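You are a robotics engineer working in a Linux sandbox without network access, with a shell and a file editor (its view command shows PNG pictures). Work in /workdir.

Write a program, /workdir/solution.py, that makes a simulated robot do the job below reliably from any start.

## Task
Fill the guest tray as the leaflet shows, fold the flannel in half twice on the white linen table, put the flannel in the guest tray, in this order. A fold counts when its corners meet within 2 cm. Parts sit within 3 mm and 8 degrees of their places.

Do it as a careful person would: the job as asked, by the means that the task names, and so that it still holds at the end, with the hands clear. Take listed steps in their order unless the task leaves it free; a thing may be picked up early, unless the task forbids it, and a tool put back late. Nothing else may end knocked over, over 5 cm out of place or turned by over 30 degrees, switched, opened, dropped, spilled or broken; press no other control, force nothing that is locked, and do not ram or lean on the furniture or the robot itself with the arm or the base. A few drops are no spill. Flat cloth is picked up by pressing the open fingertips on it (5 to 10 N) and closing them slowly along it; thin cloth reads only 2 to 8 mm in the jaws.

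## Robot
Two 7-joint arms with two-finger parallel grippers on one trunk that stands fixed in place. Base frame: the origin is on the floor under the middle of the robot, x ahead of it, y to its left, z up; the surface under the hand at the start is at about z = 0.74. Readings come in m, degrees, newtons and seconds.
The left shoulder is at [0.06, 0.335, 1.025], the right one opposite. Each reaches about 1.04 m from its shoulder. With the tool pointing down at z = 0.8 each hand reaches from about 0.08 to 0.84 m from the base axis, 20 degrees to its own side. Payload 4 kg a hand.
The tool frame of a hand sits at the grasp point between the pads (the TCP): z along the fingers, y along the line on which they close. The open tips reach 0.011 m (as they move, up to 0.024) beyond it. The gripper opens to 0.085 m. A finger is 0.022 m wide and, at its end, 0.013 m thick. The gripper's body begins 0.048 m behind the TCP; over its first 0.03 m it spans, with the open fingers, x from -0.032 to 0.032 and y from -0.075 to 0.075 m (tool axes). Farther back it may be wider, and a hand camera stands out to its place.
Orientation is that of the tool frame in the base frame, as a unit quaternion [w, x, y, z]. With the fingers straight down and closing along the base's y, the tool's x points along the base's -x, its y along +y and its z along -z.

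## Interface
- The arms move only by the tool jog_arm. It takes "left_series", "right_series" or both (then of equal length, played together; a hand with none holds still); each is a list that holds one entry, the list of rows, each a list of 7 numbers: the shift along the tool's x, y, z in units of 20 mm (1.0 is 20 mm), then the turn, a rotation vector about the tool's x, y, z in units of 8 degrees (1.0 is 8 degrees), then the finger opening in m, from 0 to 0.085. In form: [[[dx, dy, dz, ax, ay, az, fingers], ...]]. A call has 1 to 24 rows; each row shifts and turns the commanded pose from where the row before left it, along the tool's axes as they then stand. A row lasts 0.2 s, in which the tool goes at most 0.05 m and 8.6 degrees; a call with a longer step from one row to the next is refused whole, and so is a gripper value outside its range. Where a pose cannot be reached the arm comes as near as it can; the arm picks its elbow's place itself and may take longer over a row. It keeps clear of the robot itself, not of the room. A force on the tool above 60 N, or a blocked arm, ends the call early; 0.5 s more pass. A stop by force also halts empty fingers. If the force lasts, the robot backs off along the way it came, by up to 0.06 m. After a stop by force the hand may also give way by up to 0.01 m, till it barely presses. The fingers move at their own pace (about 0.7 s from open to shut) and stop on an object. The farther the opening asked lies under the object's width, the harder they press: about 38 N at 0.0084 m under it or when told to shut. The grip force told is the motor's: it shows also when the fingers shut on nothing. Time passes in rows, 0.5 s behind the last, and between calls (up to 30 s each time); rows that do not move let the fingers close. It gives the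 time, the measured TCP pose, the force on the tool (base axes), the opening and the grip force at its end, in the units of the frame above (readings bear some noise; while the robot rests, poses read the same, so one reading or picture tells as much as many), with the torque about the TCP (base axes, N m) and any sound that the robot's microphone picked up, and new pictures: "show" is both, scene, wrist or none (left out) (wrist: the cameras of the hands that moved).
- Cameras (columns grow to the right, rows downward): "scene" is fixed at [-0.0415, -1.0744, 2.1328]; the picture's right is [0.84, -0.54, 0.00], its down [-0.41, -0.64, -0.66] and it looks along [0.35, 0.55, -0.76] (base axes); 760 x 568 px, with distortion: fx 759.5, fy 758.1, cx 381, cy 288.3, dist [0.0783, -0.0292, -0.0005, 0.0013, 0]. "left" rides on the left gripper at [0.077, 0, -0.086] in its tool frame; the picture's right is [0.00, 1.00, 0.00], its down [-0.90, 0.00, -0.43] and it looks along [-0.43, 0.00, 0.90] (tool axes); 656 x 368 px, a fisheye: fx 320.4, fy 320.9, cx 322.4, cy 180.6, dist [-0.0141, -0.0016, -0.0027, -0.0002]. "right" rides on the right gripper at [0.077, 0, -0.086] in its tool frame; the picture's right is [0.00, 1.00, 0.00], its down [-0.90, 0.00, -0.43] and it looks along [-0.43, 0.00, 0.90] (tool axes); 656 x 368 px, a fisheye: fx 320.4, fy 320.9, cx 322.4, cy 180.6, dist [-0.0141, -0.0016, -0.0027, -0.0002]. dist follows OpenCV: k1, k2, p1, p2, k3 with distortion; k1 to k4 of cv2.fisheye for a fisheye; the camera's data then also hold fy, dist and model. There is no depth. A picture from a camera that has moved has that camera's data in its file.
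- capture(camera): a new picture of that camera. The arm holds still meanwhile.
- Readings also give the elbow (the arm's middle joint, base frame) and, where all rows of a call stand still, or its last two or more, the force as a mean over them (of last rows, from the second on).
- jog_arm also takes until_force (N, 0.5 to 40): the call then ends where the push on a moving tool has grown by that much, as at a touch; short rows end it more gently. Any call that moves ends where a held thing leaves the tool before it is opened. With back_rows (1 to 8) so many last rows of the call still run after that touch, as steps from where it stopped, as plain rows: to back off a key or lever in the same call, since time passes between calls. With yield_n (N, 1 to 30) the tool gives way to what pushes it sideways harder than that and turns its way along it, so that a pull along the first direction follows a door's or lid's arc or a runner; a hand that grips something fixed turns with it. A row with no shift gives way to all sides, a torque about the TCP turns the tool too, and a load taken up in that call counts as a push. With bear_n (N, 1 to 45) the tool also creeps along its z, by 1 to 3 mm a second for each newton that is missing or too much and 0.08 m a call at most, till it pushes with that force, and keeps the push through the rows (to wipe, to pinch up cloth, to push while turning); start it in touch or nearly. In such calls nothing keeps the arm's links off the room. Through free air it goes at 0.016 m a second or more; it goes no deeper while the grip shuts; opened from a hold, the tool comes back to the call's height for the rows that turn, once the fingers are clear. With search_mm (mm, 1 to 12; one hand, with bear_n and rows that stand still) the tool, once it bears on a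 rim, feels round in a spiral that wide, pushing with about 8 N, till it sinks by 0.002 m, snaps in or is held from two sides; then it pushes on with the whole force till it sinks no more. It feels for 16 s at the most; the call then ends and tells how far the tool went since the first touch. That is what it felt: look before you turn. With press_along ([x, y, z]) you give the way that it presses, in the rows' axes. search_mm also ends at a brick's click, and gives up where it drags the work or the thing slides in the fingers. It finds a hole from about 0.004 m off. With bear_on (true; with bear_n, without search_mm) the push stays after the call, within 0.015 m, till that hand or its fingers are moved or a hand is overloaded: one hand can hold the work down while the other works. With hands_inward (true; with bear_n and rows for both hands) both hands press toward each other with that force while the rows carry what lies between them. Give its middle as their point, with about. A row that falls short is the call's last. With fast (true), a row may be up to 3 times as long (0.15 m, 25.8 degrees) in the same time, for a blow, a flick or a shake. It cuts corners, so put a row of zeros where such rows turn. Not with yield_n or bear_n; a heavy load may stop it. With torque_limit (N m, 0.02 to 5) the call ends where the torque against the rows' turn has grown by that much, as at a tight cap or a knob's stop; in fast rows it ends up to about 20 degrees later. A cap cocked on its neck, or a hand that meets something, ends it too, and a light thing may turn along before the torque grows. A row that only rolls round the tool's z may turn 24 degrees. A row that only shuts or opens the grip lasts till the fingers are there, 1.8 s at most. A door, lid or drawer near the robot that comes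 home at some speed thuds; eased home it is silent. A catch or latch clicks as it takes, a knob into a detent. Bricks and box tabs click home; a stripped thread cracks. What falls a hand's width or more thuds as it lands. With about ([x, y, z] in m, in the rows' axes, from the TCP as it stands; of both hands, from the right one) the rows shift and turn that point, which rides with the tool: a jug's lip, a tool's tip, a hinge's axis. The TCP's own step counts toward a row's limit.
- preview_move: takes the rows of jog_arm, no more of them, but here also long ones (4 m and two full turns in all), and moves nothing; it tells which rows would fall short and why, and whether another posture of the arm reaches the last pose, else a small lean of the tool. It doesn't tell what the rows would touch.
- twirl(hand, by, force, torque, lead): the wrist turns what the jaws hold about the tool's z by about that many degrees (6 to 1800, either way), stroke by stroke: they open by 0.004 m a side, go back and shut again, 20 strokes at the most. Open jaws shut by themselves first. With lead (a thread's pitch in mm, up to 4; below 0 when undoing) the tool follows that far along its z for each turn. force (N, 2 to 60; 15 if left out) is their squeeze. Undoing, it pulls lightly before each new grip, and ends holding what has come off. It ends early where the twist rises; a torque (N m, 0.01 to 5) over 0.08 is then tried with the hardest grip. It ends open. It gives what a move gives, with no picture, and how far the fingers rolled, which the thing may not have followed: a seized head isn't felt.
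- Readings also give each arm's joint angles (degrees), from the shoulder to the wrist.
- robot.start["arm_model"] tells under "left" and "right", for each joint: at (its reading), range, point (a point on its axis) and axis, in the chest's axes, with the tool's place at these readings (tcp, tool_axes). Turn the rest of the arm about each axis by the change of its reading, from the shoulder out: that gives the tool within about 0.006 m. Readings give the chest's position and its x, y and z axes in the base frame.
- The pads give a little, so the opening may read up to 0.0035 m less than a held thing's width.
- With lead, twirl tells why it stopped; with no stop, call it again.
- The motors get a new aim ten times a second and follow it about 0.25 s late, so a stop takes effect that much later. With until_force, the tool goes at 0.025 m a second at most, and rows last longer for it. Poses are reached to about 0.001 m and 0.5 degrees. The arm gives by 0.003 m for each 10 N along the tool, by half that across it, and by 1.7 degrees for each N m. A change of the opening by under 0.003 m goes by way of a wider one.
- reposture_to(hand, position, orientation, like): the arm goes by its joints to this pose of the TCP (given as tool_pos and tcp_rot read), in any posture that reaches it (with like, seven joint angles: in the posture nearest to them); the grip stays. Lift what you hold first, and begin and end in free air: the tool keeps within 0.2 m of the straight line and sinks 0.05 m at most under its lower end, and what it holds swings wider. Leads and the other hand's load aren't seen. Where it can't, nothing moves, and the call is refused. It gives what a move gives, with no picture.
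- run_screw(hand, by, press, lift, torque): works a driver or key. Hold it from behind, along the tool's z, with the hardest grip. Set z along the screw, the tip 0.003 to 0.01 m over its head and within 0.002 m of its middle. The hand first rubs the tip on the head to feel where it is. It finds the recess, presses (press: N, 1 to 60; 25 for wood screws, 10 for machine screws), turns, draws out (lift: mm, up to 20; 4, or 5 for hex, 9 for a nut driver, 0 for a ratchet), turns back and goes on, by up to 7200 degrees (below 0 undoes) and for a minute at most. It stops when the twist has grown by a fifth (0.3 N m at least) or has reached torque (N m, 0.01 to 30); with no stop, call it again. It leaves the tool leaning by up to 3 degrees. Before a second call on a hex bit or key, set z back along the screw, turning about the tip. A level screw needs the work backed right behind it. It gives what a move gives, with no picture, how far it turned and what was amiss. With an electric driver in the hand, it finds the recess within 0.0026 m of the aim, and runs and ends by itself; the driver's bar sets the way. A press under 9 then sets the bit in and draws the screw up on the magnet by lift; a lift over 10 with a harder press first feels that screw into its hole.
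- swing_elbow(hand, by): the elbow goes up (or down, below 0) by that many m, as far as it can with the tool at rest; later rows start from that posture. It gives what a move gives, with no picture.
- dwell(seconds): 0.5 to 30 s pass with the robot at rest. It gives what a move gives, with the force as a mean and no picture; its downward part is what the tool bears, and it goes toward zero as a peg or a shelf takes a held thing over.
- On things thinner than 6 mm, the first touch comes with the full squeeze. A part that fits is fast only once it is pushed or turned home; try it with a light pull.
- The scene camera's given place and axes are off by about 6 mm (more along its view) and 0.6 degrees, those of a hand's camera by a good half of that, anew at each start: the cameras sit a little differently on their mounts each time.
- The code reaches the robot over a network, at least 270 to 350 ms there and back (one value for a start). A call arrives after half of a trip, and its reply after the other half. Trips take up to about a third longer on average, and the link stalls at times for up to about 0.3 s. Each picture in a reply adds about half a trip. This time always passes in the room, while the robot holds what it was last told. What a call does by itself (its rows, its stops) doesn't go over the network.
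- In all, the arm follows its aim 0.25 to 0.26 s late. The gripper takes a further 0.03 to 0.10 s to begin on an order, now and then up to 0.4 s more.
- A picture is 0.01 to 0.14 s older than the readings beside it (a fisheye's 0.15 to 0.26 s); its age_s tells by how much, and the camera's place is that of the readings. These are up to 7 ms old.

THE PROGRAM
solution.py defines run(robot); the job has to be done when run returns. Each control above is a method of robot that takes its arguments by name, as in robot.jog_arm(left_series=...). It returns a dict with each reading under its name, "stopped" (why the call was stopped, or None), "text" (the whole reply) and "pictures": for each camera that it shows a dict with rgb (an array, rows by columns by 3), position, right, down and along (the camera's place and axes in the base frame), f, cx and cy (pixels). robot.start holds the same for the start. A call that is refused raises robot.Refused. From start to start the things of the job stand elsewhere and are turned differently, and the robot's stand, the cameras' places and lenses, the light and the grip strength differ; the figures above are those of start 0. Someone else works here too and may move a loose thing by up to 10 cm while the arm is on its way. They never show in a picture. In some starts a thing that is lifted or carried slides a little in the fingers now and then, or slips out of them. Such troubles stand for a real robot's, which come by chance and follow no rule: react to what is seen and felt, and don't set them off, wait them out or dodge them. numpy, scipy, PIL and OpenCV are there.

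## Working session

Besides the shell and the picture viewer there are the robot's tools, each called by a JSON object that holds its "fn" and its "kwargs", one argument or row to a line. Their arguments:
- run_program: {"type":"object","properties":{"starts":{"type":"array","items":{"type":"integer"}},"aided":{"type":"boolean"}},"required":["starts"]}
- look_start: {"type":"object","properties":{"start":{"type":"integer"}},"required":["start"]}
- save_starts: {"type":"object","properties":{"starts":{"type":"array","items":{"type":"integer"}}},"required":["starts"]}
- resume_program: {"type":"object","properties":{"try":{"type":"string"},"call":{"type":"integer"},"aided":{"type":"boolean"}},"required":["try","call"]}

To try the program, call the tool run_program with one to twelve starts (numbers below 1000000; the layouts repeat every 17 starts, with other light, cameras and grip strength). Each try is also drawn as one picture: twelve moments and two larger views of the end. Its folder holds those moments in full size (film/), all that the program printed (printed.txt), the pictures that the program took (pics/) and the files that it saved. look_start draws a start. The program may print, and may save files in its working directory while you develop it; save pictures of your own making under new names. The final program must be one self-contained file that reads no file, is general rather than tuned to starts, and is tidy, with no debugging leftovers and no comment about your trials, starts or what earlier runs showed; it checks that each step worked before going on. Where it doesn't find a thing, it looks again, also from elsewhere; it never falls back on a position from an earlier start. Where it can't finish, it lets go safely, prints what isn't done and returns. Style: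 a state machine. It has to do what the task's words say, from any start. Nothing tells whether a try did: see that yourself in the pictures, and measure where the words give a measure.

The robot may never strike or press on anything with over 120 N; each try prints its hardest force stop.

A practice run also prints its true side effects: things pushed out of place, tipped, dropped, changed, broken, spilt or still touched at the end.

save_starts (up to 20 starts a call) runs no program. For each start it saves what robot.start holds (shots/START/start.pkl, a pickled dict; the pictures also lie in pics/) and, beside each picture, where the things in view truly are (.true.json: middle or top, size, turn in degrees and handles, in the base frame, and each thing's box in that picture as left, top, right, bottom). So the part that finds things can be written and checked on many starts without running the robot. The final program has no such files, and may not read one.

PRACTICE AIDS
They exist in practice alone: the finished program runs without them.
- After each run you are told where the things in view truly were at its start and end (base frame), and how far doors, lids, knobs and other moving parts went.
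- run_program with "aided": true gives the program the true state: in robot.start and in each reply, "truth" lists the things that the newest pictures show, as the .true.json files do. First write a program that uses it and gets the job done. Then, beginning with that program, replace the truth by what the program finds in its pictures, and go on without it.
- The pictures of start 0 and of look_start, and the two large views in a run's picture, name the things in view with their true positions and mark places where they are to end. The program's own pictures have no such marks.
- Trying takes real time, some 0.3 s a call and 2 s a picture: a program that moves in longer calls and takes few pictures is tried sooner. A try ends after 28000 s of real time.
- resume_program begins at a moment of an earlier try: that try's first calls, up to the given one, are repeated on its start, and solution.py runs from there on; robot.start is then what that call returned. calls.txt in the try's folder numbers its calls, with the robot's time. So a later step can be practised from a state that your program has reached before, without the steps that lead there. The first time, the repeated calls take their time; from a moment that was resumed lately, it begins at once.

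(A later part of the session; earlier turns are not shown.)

View /workdir/tmp/a.png

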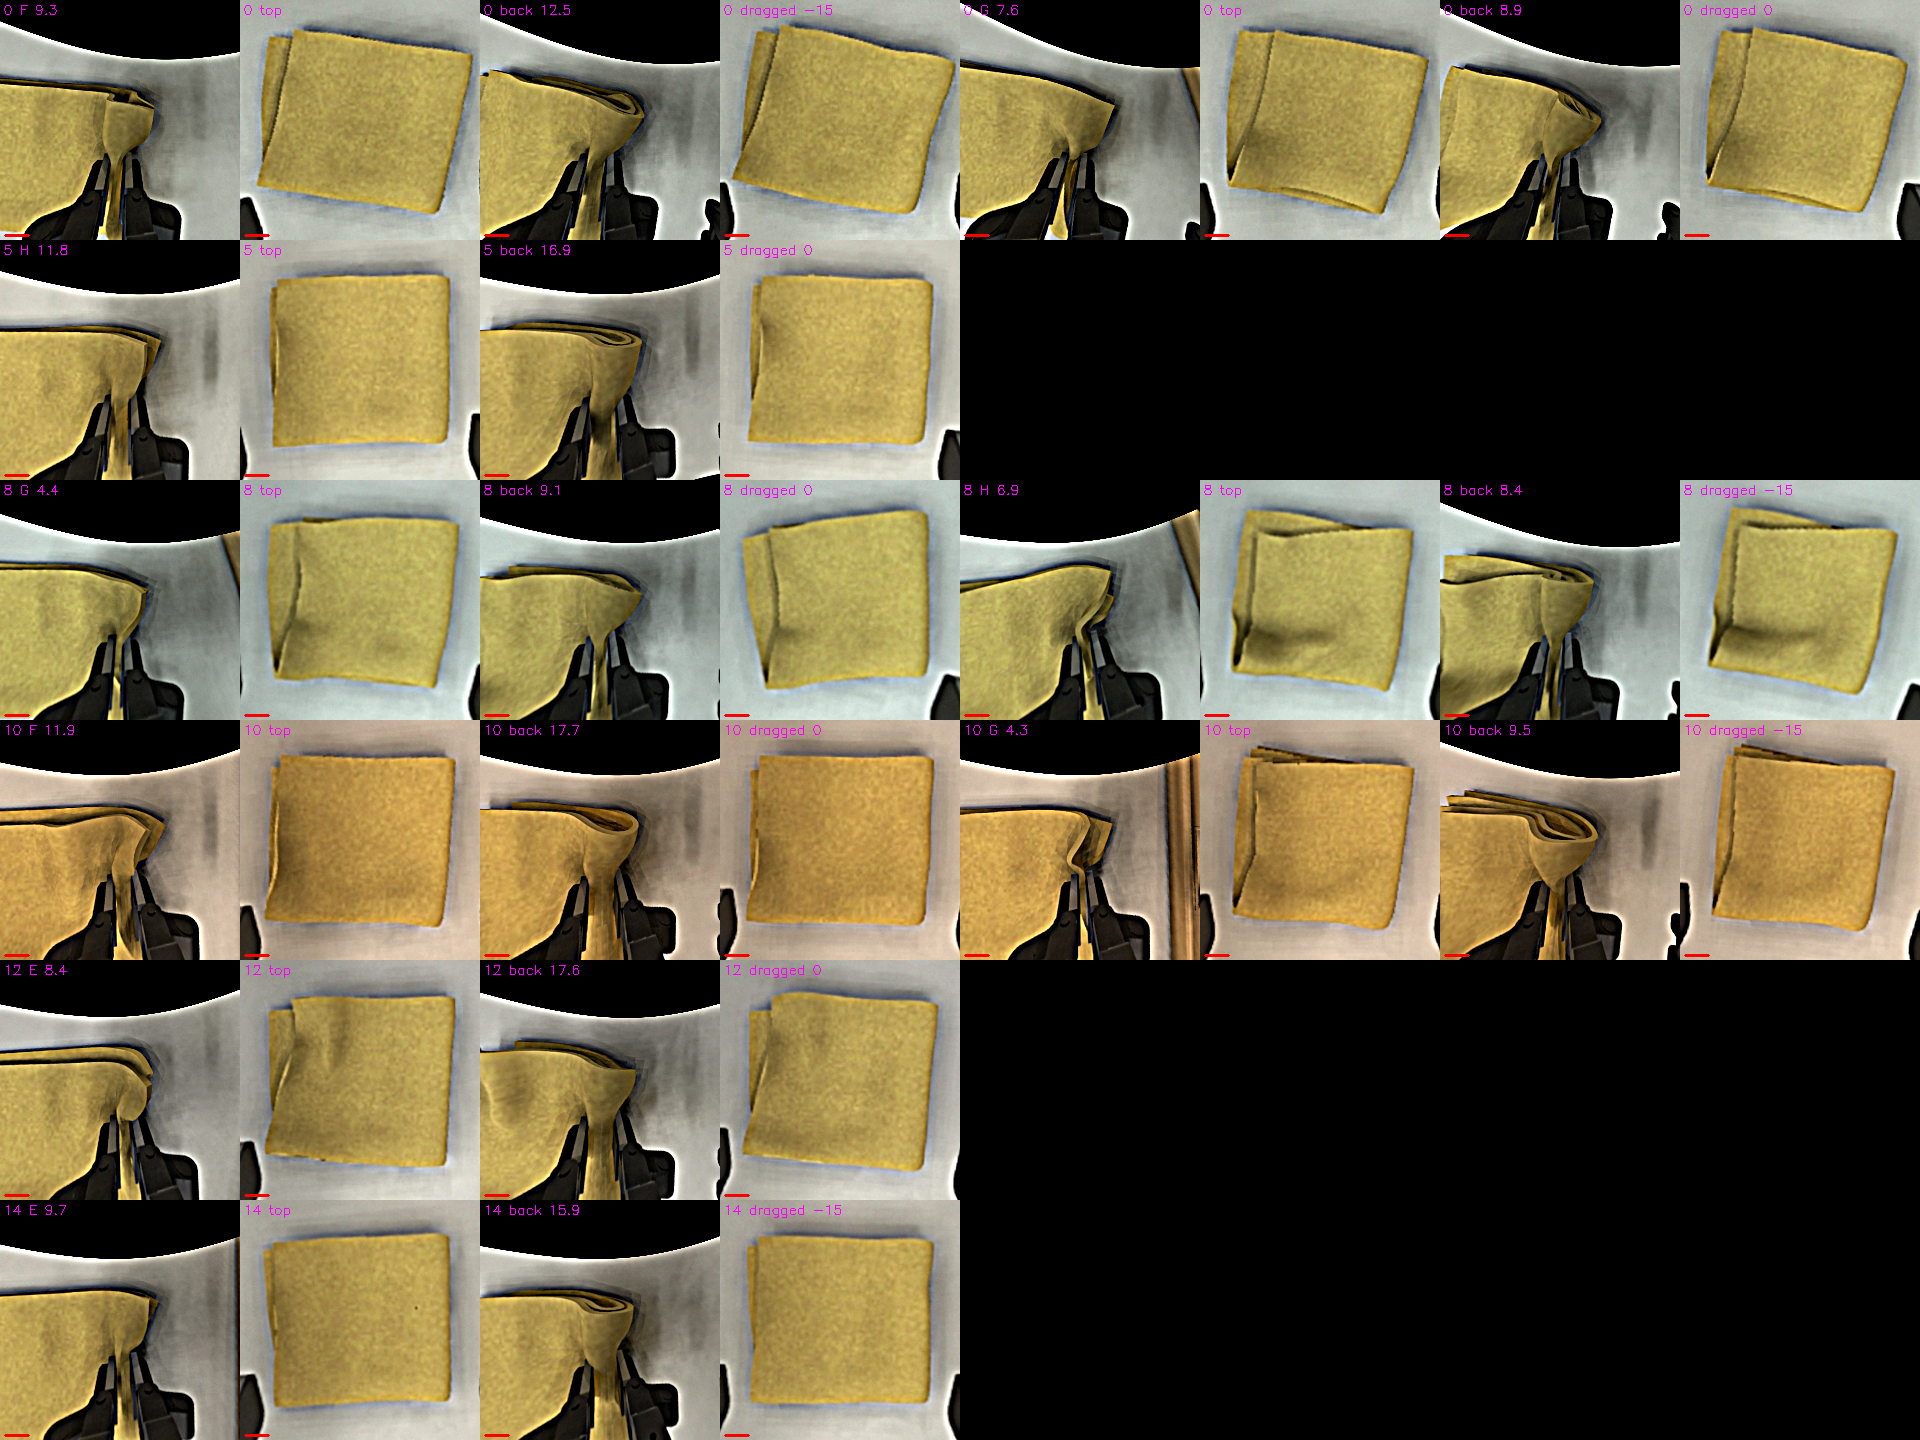

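```bash
cd /workdir; wc -l dev/*.py
```

```text
Run 038: one-handed END fold shears the strip's layers (25 mm) - bad.
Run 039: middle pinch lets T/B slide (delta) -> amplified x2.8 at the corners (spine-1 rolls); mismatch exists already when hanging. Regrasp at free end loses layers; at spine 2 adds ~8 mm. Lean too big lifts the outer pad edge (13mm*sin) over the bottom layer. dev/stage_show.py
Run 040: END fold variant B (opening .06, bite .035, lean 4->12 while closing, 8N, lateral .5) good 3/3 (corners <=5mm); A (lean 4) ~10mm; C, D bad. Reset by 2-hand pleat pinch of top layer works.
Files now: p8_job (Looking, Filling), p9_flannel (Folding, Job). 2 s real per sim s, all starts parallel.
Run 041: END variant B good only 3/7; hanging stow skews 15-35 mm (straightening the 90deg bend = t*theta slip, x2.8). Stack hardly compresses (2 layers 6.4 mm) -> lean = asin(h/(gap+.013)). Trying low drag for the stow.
    43 dev/cam0.py
    23 dev/cloth_show.py
    14 dev/crop.py
    52 dev/data.py
    17 dev/end_show.py
     9 dev/exp_show.py
    34 dev/fit0.py
   126 dev/lib0.py
    23 dev/lint.py
    23 dev/mock.py
   217 dev/p1_geometry.py
   266 dev/p2_plan.py
   137 dev/p3_view.py
   202 dev/p4_fit.py
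    93 dev/p5_cloth.py
    99 dev/p6_scene.py
   129 dev/p7_motion.py
   205 dev/p8_job.py
   291 dev/p9_flannel.py
    15 dev/show.py
  1639 dev/sol.py
    17 dev/stage_show.py
    28 dev/t_plan.py
     2 dev/x_cloth.py
    64 dev/x_log.py
    10 dev/x_resume.py
    25 dev/x_survey.py
    51 dev/x_try.py
  3854 total
```

```bash
cd /workdir; cat dev/p1_geometry.py dev/p2_plan.py
```

```text
"""Fills the guest tray, folds the flannel twice and lays it into the tray.

Everything is found anew with the two hand cameras, which are first calibrated on
the tray.  Lengths are in metres and angles in degrees, in the base frame.
"""
from collections import Counter, namedtuple
from dataclasses import dataclass, field
from enum import Enum
from functools import cache, cached_property
from itertools import permutations, product

import cv2
import numpy as np
from scipy.spatial.transform import Rotation

# ---------------------------------------------------------------------------
# Geometry
# ---------------------------------------------------------------------------

TABLE = 0.74
UP = np.array([0.0, 0.0, 1.0])
SIDE = {"left": 1, "right": -1}
OTHER = {"left": "right", "right": "left"}


def rot(axis, degrees):
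    c, s = np.cos(np.radians(degrees)), np.sin(np.radians(degrees))
    i, j = {"x": (1, 2), "y": (2, 0), "z": (0, 1)}[axis]
    turn = np.eye(3)
    turn[i, i], turn[i, j], turn[j, i], turn[j, j] = c, -s, s, c
    return turn


def heading(degrees):
    return np.array([np.cos(np.radians(degrees)), np.sin(np.radians(degrees)), 0.0])


def azimuth(vector):
    return float(np.degrees(np.arctan2(vector[1], vector[0])))


def wrap(degrees, period=360.0):
    return (degrees + period / 2) % period - period / 2


def unit(vector):
    return vector / (np.linalg.norm(vector, axis=-1, keepdims=True) + 1e-12)


def on_table(xy, height=0.0):
    return np.array([xy[0], xy[1], TABLE + height])


class Pose:
    """A rigid placement: position p and rotation matrix R."""

    def __init__(self, p=(0, 0, 0), R=np.eye(3)):
        self.p, self.R = np.array(p, float), R

    def __call__(self, points):
        return np.asarray(points) @ self.R.T + self.p

    def __mul__(self, other):
        return Pose(self(other.p), self.R @ other.R)

    def inverse(self):
        return Pose(-self.p @ self.R, self.R.T)

    def shifted(self, shift):
        return Pose(self.p + shift, self.R)

    def raised(self, height):
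        return self.shifted(UP * height)

    @property
    def yaw(self):
        return azimuth(self.R[:, 0])

    @property
    def lean(self):
        return float(np.degrees(np.arccos(np.clip(self.R[2, 2], -1, 1))))

    def angle_to(self, other):
        cosine = (np.trace(self.R.T @ other.R) - 1) / 2
        return float(np.degrees(np.arccos(np.clip(cosine, -1, 1))))


def upright(xy, yaw=0.0, height=0.0):
    return Pose(on_table(xy, height), rot("z", yaw))


def pointing(facing, tilt=0.0, roll=0.0):
    """Tool rotation: fingers down, camera side towards the azimuth `facing`.

    `tilt` swings the fingers towards the camera side, `roll` to the left of it.
    """
    return rot("z", facing) @ rot("x", roll) @ rot("y", -tilt) @ np.diag([1.0, -1.0, -1.0])


# ---------------------------------------------------------------------------
# The things of the job
# ---------------------------------------------------------------------------

# An upright prism over a rounded rectangle; `wall` makes it hollow.
Prism = namedtuple("Prism", "half_x half_y corner top wall", defaults=[0.0])
# Where the pads take a part, in its frame: the height of their lowest corner, the
# place, the azimuths the hand may face (None: any), the width held and a price.
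Grip = namedtuple("Grip", "low xy facings width price")
# What shows in pictures: the outline of a solid cloud or else a closed line, and how the
# tones inside it differ from those outside (None: in any way).
Edge = namedtuple("Edge", "points solid contrast")
BRIGHTER = np.array([1.0, 0.0, 0.0])


def cylinder(radius, top, wall=0.0):
    return Prism(radius, radius, radius, top, wall)


def loop(half_x, half_y, corner, z, spacing=0.003):
    """Evenly spaced points round a rounded rectangle at the height z."""
    turn = np.radians(np.arange(0.5, 360, 1.0))
    rays = np.c_[np.cos(turn), np.sin(turn)]
    line = np.sign(rays) * [half_x - corner, half_y - corner] + corner * rays
    line = np.vstack([line, line[:1]])
    along = np.r_[0, np.cumsum(np.linalg.norm(np.diff(line, axis=0), axis=1))]
    at = np.linspace(0, along[-1], max(16, int(along[-1] / spacing)), endpoint=False)
    return np.c_[np.interp(at, along, line[:, 0]), np.interp(at, along, line[:, 1]), np.full(len(at), z)]


def circle(radius, z):
    return loop(radius, radius, radius, z, 0.002)


def lathe(*profile):
    return np.vstack([circle(radius, z) for radius, z in profile])


def round_rim(outer, inner, z, contrast):
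    return [Edge(circle(outer, z), False, contrast), Edge(circle(inner, z), False, -contrast)]


@dataclass
class Part:
    name: str
    seat: tuple               # (u, v, z) of its foot in the tray's frame
    depth: float              # how far its foot sinks under the mouth of its seat
    bodies: list              # convex point clouds that make it up, from the bottom up
    prisms: list              # what the hand has to keep clear of
    grips: list
    colour: str = ""          # empty for white parts, which show by their rims
    edges: list = None
    oblong: bool = False
    drop: float = 0.0         # it is let go this far over its seat
    pose: Pose = field(default=None, repr=False)

    def __post_init__(self):
        self.edges = self.edges or [Edge(cloud, True, None) for cloud in self.bodies]

    @property
    def height(self):
        return max(prism.top for prism in self.prisms)


def bottle(colour):
    return Part(f"{colour} bottle", (*RINGS[colour], TRAY_FLOOR), 0.012,
                [lathe((0.013, 0.0), (0.014, 0.002), (0.014, 0.059), (0.0125, 0.064), (0.009, 0.067)),
                 lathe((0.0095, 0.067), (0.0095, 0.079))],
                [cylinder(0.014, 0.065), cylinder(0.0095, 0.08)],
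                [Grip(0.030, (0, 0), None, 0.028, 0.0), Grip(0.039, (0, 0), None, 0.028, 0.3)], colour)


def leaflet_steps():
    """The parts in the order of the leaflet's steps; within a step the order is free."""
    jar = Part("jar", (0.1324, -0.0607, TRAY_FLOOR), 0.012,
               [lathe((0.023, 0.0), (0.024, 0.002), (0.024, 0.0455))], [cylinder(0.024, 0.046)],
               [Grip(0.017, (0, 0), None, 0.048, 0.0), Grip(0.026, (0, 0), None, 0.048, 0.3)],
               edges=round_rim(0.024, 0.0208, 0.0455, BRIGHTER))
    lid = Part("lid", (0.1324, -0.0607, 0.044), 0.008,
               [lathe((0.02, 0.0), (0.025, 0.007), (0.025, 0.014)), lathe((0.0085, 0.015), (0.0085, 0.029))],
               [cylinder(0.025, 0.015), cylinder(0.0085, 0.03)], [Grip(0.017, (0, 0), None, 0.017, 0.0)], "brown")
    tumbler = Part("tumbler", (0.0479, -0.0524, TRAY_FLOOR), 0.012,
                   [lathe((0.0255, 0.0), (0.0265, 0.002), (0.0283, 0.084))], [cylinder(0.0285, 0.085)],
                   [Grip(0.045, (0, 0), None, 0.056, 0.0), Grip(0.06, (0, 0), None, 0.056, 0.3)], "teal")
    dish = Part("dish", (0.048, 0.0404, TRAY_FLOOR), 0.012,
                [np.vstack([loop(0.043, 0.028, 0.009, z) for z in (0.002, 0.025)])],
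                [Prism(0.043, 0.028, 0.009, 0.026, 0.004), Prism(0.043, 0.028, 0.009, 0.014)],
                [Grip(0.0145, (x, 0), (0, 180), 0.056, abs(x) * 30) for x in (0, -0.014, 0.014, -0.024, 0.024)]
                + [Grip(0.0165, (x, y), (0, 180), 0.004, 0.8 + abs(x) * 30)
                   for x in (0, -0.015, 0.015) for y in (-0.026, 0.026)]
                + [Grip(0.0165, (x, 0), (90, -90), 0.004, 1.2) for x in (-0.041, 0.041)],
                edges=[Edge(loop(0.043, 0.028, 0.009, 0.025), False, BRIGHTER),
                       Edge(loop(0.039, 0.024, 0.005, 0.025), False, -BRIGHTER)], oblong=True)
    soap = Part("soap", (0.048, 0.0404, 0.02), 0.012,
                [np.vstack([loop(0.028 - inset, 0.018 - inset, 0.007 - inset, z) for inset, z in
                            ((0.0045, 0.0), (0.0015, 0.002), (0, 0.006), (0, 0.016), (0.0015, 0.02), (0.0045, 0.022))])],
                [Prism(0.028, 0.018, 0.007, 0.022)],
                [Grip(0.009, (x, 0), (0, 180), 0.036, abs(x) * 40) for x in (0, -0.012, 0.012)]
                + [Grip(0.009, (0, 0), (90, -90), 0.056, 0.2)], "pink", oblong=True, drop=0.0045)
    return [[bottle(colour) for colour in RINGS], [jar], [lid], [tumbler], [dish], [soap]]


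# The tray's frame: u runs from the flannel's compartment to the pockets, v to the left.
TRAY_HALF = np.array([0.18, 0.1])
TRAY_FLOOR = 0.006
WALL = 0.097                  # the v of the long walls
COMPARTMENT = np.array([-0.081, 0.0, TRAY_FLOOR])
RINGS = {"orange": (0.1502, 0.0706), "green": (0.1501, 0.002), "blue": (0.1079, 0.0362)}
TRAY_BODY = np.vstack([loop(*TRAY_HALF, 0.006, z) for z in (0.002, 0.0267)])
TRAY_EDGES = ([Edge(TRAY_BODY, True, np.array([-0.3, 1.0, 2.0]))]
              + [edge._replace(points=edge.points + [*RINGS[colour], 0])
                 for colour, contrast in (("green", (0, -3.0, 0)), ("blue", (0, -1.0, -1.5)))
                 for edge in round_rim(0.0195, 0.0161, 0.0186, np.array(contrast))])
TRAY_PRISMS = [((0, 0, 0), Prism(0.18, 0.1, 0.006, 0.028, 0.006)),
               ((0, 0, 0), Prism(0.18, 0.1, 0.006, TRAY_FLOOR)),
               ((0.093, 0, 0), Prism(0.081, 0.094, 0.0, 0.018))]
LEAFLET_FOOT = 0.46           # the leaflet stands at least this far behind the table's edge
LEAFLET_SLOPE = 0.55          # and leans back by this much for each metre of height


# ---------------------------------------------------------------------------
# The arms and the hands
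# ---------------------------------------------------------------------------

UPPER_ARM, FOREARM, WRIST_TO_TCP = 0.421, 0.314, 0.3095
CAMERA = np.array([0.077, 0.0, -0.086])
CAMERA_AXIS = unit(np.array([-0.43, 0.0, 0.903]))
WIDE = 0.085
PAD_HALF, FINGER = 0.011, 0.013       # a fingertip's half width and its thickness


def shoulder(hand):
    return np.array([0.06, 0.335 * SIDE[hand], 1.025])


def posture(hand, tool):
    """The joint angles with the elbow up, and the wrist's distance from the shoulder."""
    mirror = np.diag([1.0, -SIDE[hand], 1.0])
    wrist = mirror @ (tool.p - WRIST_TO_TCP * tool.R[:, 2] - shoulder(hand))
    span = np.linalg.norm(wrist)
    bend = np.arccos(np.clip((span ** 2 - UPPER_ARM ** 2 - FOREARM ** 2) / (2 * UPPER_ARM * FOREARM), -1, 1))
    lift = np.arccos(wrist[2] / span) - np.arctan2(FOREARM * np.sin(bend), UPPER_ARM + FOREARM * np.cos(bend))
    q1, q2, q4 = azimuth(wrist), np.degrees(lift), np.degrees(bend)
    rest = (rot("z", q1) @ rot("y", q2 + q4)).T @ mirror @ tool.R @ mirror @ rot("z", 180)
    q5 = wrap(-azimuth(rest[:, 2]), 180)
    rest = rot("z", q5) @ rest
    q6 = np.degrees(np.arctan2(rest[0, 2], rest[2, 2]))
    q7 = -azimuth((rot("y", -q6) @ rest)[:, 0])
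    return np.array([q1, q2, 0.0, q4, q5, q6, q7]), span


def strain(hand, tool):
    """How awkward a tool pose is for the arm: near 0 when easy, infinite when out of reach."""
    q, span = posture(hand, tool)
    roll = abs(q[6]) if abs(q[5]) > 30 else abs(wrap(q[4] + q[6]))
    if not 0.28 < span < 0.725 or abs(q[5]) > 110 or roll > 150 or abs(q[0]) > 85:
        return np.inf
    excess = np.array([(span - 0.70) / 0.02, (0.34 - span) / 0.06, (abs(q[5]) - 95) / 15,
                       (15 - abs(q[5])) / 25, (roll - 100) / 40, (abs(q[4]) - 50) / 50])
    return float(np.sum(np.maximum(excess, 0) ** 2) + 0.1 * (roll / 100) ** 2)


def tip_reach(opening):
    """How far the fingertips reach beyond the TCP."""
    return np.sqrt(0.0575 ** 2 - (opening / 2 - 0.0055) ** 2) - 0.033


def hand_boxes(opening):
    """The hand as boxes (x, y and z ranges) in the tool's frame."""
    y, tip = opening / 2, tip_reach(opening)
    finger = [((-PAD_HALF, PAD_HALF), (y, y + 0.013), (tip - 0.04, tip)),
              ((-0.016, 0.016), (y, y + 0.029), (tip - 0.057, tip - 0.04)),
              ((-0.014, 0.014), (0.055, 0.073), (-0.09, -0.032))]
    mirrored = [(xs, (-ys[1], -ys[0]), zs) for xs, ys, zs in finger]
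    return finger + mirrored + [((-0.02, 0.02), (-0.05, 0.05), (-0.068, -0.046)),
                                ((-0.032, 0.032), (-0.04, 0.04), (-0.095, -0.068)),
                                ((-0.053, -0.028), (-0.018, 0.018), (-0.112, -0.075)),
                                ((0.058, 0.094), (-0.016, 0.016), (-0.11, -0.076)),
                                ((0.03, 0.079), (-0.048, 0.048), (-0.153, -0.133)),
                                ((-0.038, 0.038), (-0.038, 0.038), (-0.2, -0.095))]


@cache
def hand_points(opening):
    """Points all over the hand's surface."""
    points = []
    for box in hand_boxes(opening):
        spacing = 0.012 if box[2][1] > -0.06 else 0.024
        ticks = [np.linspace(low, high, int(np.ceil((high - low) / spacing - 0.1)) + 1) for low, high in box]
        points += [point for point in product(*ticks) if any(c in ends for c, ends in zip(point, box))]
    return np.array(points)


def facing_of(tool):
    """The azimuth of the hand's camera side, whatever the tilt."""
    return azimuth(tool.R[:, 1]) + 90


def sweep(hand, start, goal, wrist_roll=None):
    """Poses from start to goal that turn the way round which the last joint allows."""
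    def bearing(tool):
        return azimuth(tool.p - WRIST_TO_TCP * tool.R[:, 2] - shoulder(hand))

    first, last = (wrap(facing_of(tool) - bearing(tool)) for tool in (start, goal))
    if wrist_roll is not None and abs(first) > 110 and first * wrist_roll * SIDE[hand] > 0:
        first -= 360 * np.sign(first)
    turn = last - first + wrap(bearing(goal) - bearing(start))
    rest = Rotation.from_matrix((rot("z", turn) @ start.R).T @ goal.R).as_rotvec()
    count = int(max(abs(turn) / 30, np.linalg.norm(goal.p - start.p) / 0.12, np.linalg.norm(rest) / 0.5)) + 1
    return [Pose(start.p + s * (goal.p - start.p),
                 rot("z", s * turn) @ start.R @ Rotation.from_rotvec(s * rest).as_matrix())
            for s in np.arange(1, count + 1) / count]


# ---------------------------------------------------------------------------
# Planning a carry
# ---------------------------------------------------------------------------

TILTS = (0, 15, 25, 35, 45, 55)
CRUISE = TABLE + 0.115        # the hand and its load pass over everything at this height
PICK_PLAY, PLACE_PLAY = 0.018, 0.007   # how much wider than the part the fingers open

Carry = namedtuple("Carry", "price hand grip pick place seat")


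def distance_to(prism, points):
    """The distance of points, given in the prism's frame, from it (below 0 inside)."""
    over = np.abs(points[..., :2]) - [prism.half_x - prism.corner, prism.half_y - prism.corner]
    side = np.linalg.norm(np.maximum(over, 0), axis=-1) + np.minimum(over.max(-1), 0) - prism.corner
    if prism.wall:
        side = np.abs(side + prism.wall / 2) - prism.wall / 2
    above = points[..., 2] - prism.top
    return np.hypot(np.maximum(side, 0), np.maximum(above, 0)) + np.minimum(np.maximum(side, above), 0)


class Clutter:
    """What stands on the table, as the hand has to see it."""

    def __init__(self, table_edge):
        self.table_edge = table_edge
        self.items = []

    def add(self, pose, prisms, slack=0.0):
        """`slack` tells how much nearer than usual the hand may come."""
        self.items += [(pose, prism, slack) for prism in prisms]

    def clearance(self, points, target):
        """The least distance from each set of points (..., n, 3) to anything."""
        height = points[..., 2] - TABLE
        foot = max(self.table_edge + LEAFLET_FOOT, target[0] + 0.045)
        least = np.minimum(height + 0.008, 0.87 * (foot + LEAFLET_SLOPE * height - points[..., 0]))
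        for pose, prism, slack in self.items:
            if np.linalg.norm((pose.p - target)[:2]) < 0.25 + max(prism[:2]):
                least = np.minimum(least, distance_to(prism, pose.inverse()(points)) + slack)
        return least.min(-1)


def grasp(grip, facing, tilt):
    """The tool's pose in the part's frame."""
    R = pointing(facing, tilt)
    bite = 0.011 if grip.low > 0.02 else 0.006
    height = grip.low + bite * np.cos(np.radians(tilt)) + PAD_HALF * np.sin(np.radians(tilt))
    return Pose(np.array([*grip.xy, height]) - (tip_reach(grip.width) - bite) * R[:, 2], R)


def aloft(tool, part_pose):
    """The tool lifted till the part in it is at cruising height."""
    return tool.raised(CRUISE - part_pose.p[2])


def grasp_prices(hand, part, pose, tools, opening, clutter):
    """The price of each tool pose for taking the part at `pose`, or leaving it there."""
    prices = np.array([max(strain(hand, tool), strain(hand, aloft(tool, pose))) for tool in tools])
    usable = np.flatnonzero(np.isfinite(prices))
    if len(usable):
        shape = hand_points(opening)
        points = np.array([tools[i](shape) for i in usable])
        room = clutter.clearance(points, pose.p)
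        inside = np.min([distance_to(prism, pose.inverse()(points)).min(-1) for prism in part.prisms], axis=0)
        prices[usable] += np.where((room < 0.003) | (inside < 0.001), np.inf,
                                   (np.maximum(0.013 - room, 0) / 0.006) ** 2)
    return prices


def plan_carry(hand, part, source, seats, clutter):
    """The cheapest way for a hand to bring the part from `source` to one of the poses `seats`."""
    options = []
    for grip, tilt in product(part.grips, TILTS):
        facings = grip.facings or np.arange(0, 360, 10)
        holds = [grasp(grip, facing, tilt) for facing in facings]
        picks = [source * hold for hold in holds]
        pick_prices = grasp_prices(hand, part, source, picks, min(WIDE, grip.width + PICK_PLAY), clutter)
        if not np.isfinite(pick_prices).any():
            continue
        for seat in seats:
            places = [seat.raised(part.drop) * hold for hold in holds]
            place_prices = grasp_prices(hand, part, seat, places, grip.width + PLACE_PLAY, clutter)
            pairs = ([(i, i) for i in range(len(holds))] if grip.facings else
                     product(np.argsort(pick_prices)[:4], np.argsort(place_prices)[:4]))
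            for i, j in pairs:
                turn = abs(wrap(facing_of(picks[i]) - facing_of(places[j])))
                price = grip.price + tilt / 50 + turn / 400 + pick_prices[i] + place_prices[j]
                if np.isfinite(price):
                    goal = Pose(seat.p, places[j].R @ holds[i].R.T)
                    options.append(Carry(price, hand, grip, picks[i], places[j], goal))
    for option in sorted(options, key=lambda option: option.price):
        way = sweep(hand, aloft(option.pick, source), aloft(option.place, option.seat))
        if all(np.isfinite(strain(hand, tool)) for tool in way):
            return option
    return None


# ---------------------------------------------------------------------------
# Planning the hands' poses at the flannel
# ---------------------------------------------------------------------------

# How the fingers take the flannel: their opening, how far the inner one is from the edge, how much higher
# it stands than the outer one, the most that the hand leans for that, and the push.
Pinch = namedtuple("Pinch", "opening bite step lean force")
HEM = Pinch(0.04, 0.02, 0.0035, 7, 7)         # one layer at its edge
PLEAT = Pinch(0.03, 0.05, 0.0, 0, 6)          # the top layer alone
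END = Pinch(0.06, 0.035, 0.0064, 12, 10)      # two layers at their edge
BACK = Pinch(0.07, 0.045, 0.013, 20, 10)      # four layers at their crease
TRAIL = 30

Stance = namedtuple("Stance", "price tool tilt")


def first_of(option):
    return option[0]


def pose_prices(hand, tools, clutter, opening):
    """What each tool pose costs in strain and in nearness to things."""
    prices = np.array([strain(hand, tool) for tool in tools])
    usable = np.flatnonzero(np.isfinite(prices))
    if len(usable):
        points = np.array([tools[i](hand_points(opening)) for i in usable])
        points[..., 2] = np.maximum(points[..., 2], TABLE + 0.015)
        prices[usable] += (np.maximum(0.02 - clutter.clearance(points, tools[0].p), 0) / 0.01) ** 2
    return prices


def leaning(xy, height, towards, lean, facing, tilt):
    """A tool pose that closes along the azimuth `towards`, the fingertips trailing the hand by the angle `lean`.

    The camera faces to the left or right of that way (`facing` is 90 or -90).
    """
    R = rot("z", towards) @ rot("y", lean) @ pointing(facing, tilt)
    return Pose(on_table(xy, height) - tip_reach(0.0) * R[:, 2], R)


def hem_stance(hand, xy, height, inward, width, clutter, pitches=range(0, 35, 5)):
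    """The easiest pose for a hand that holds a hem, facing the other hand `width` away, its price and its tilt."""
    tilts = [tilt for tilt in range(0, 55, 5) if tilt == 50 or width / 2 > heading(tilt) @ (0.094, -0.1, 0) + 0.017]
    stances = list(product(tilts, pitches))
    tools = [leaning(xy, height, inward, -pitch, -90 * SIDE[hand], tilt) for tilt, pitch in stances]
    prices = pose_prices(hand, tools, clutter, 0.04) + [(abs(tilt - 20) + pitch) / 20 for tilt, pitch in stances]
    best = np.argmin(prices)
    return Stance(prices[best], tools[best], stances[best][0])


def pinching(pinch, edge, inward, facing, tilt):
    """The waypoints for a pinch at a point of the flannel's edge: the inner finger stays and the outer one comes to it."""
    return [(leaning(edge + (pinch.bite - gap / 2) * heading(inward)[:2], 0.0, inward,
                     -min(pinch.lean, np.degrees(pinch.step / (gap + FINGER))), facing, tilt), gap)
            for gap in np.linspace(pinch.opening, 0, int(pinch.opening / 0.004) + 1)]


def drawing(way, origin, towards, lean, facing, tilt):
    """The waypoints for a way that gives the fingertips' distances from `origin`, their heights and the openings."""
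    return [(leaning(origin + on * heading(towards)[:2], height, towards, lean, facing, tilt), opening)
            for on, height, opening in way]


def way_price(hand, way, clutter):
    """The price of the worst among a way's first, middle and last waypoints."""
    return max(pose_prices(hand, [tool], clutter, opening)[0] for tool, opening in (way[0], way[len(way) // 2], way[-1]))


def trailing_way(hand, way, brink, towards, facing, tilt, clutter):
    """The price and the waypoints of the easiest manner of drawing the flannel over a brink."""
    ways = {lean: drawing(way, brink, towards, lean, facing, tilt) for lean in (0, 10, 20, 30)}
    return min(((abs(lean - TRAIL) / 30 + way_price(hand, way, clutter), way) for lean, way in ways.items()), key=first_of)
```

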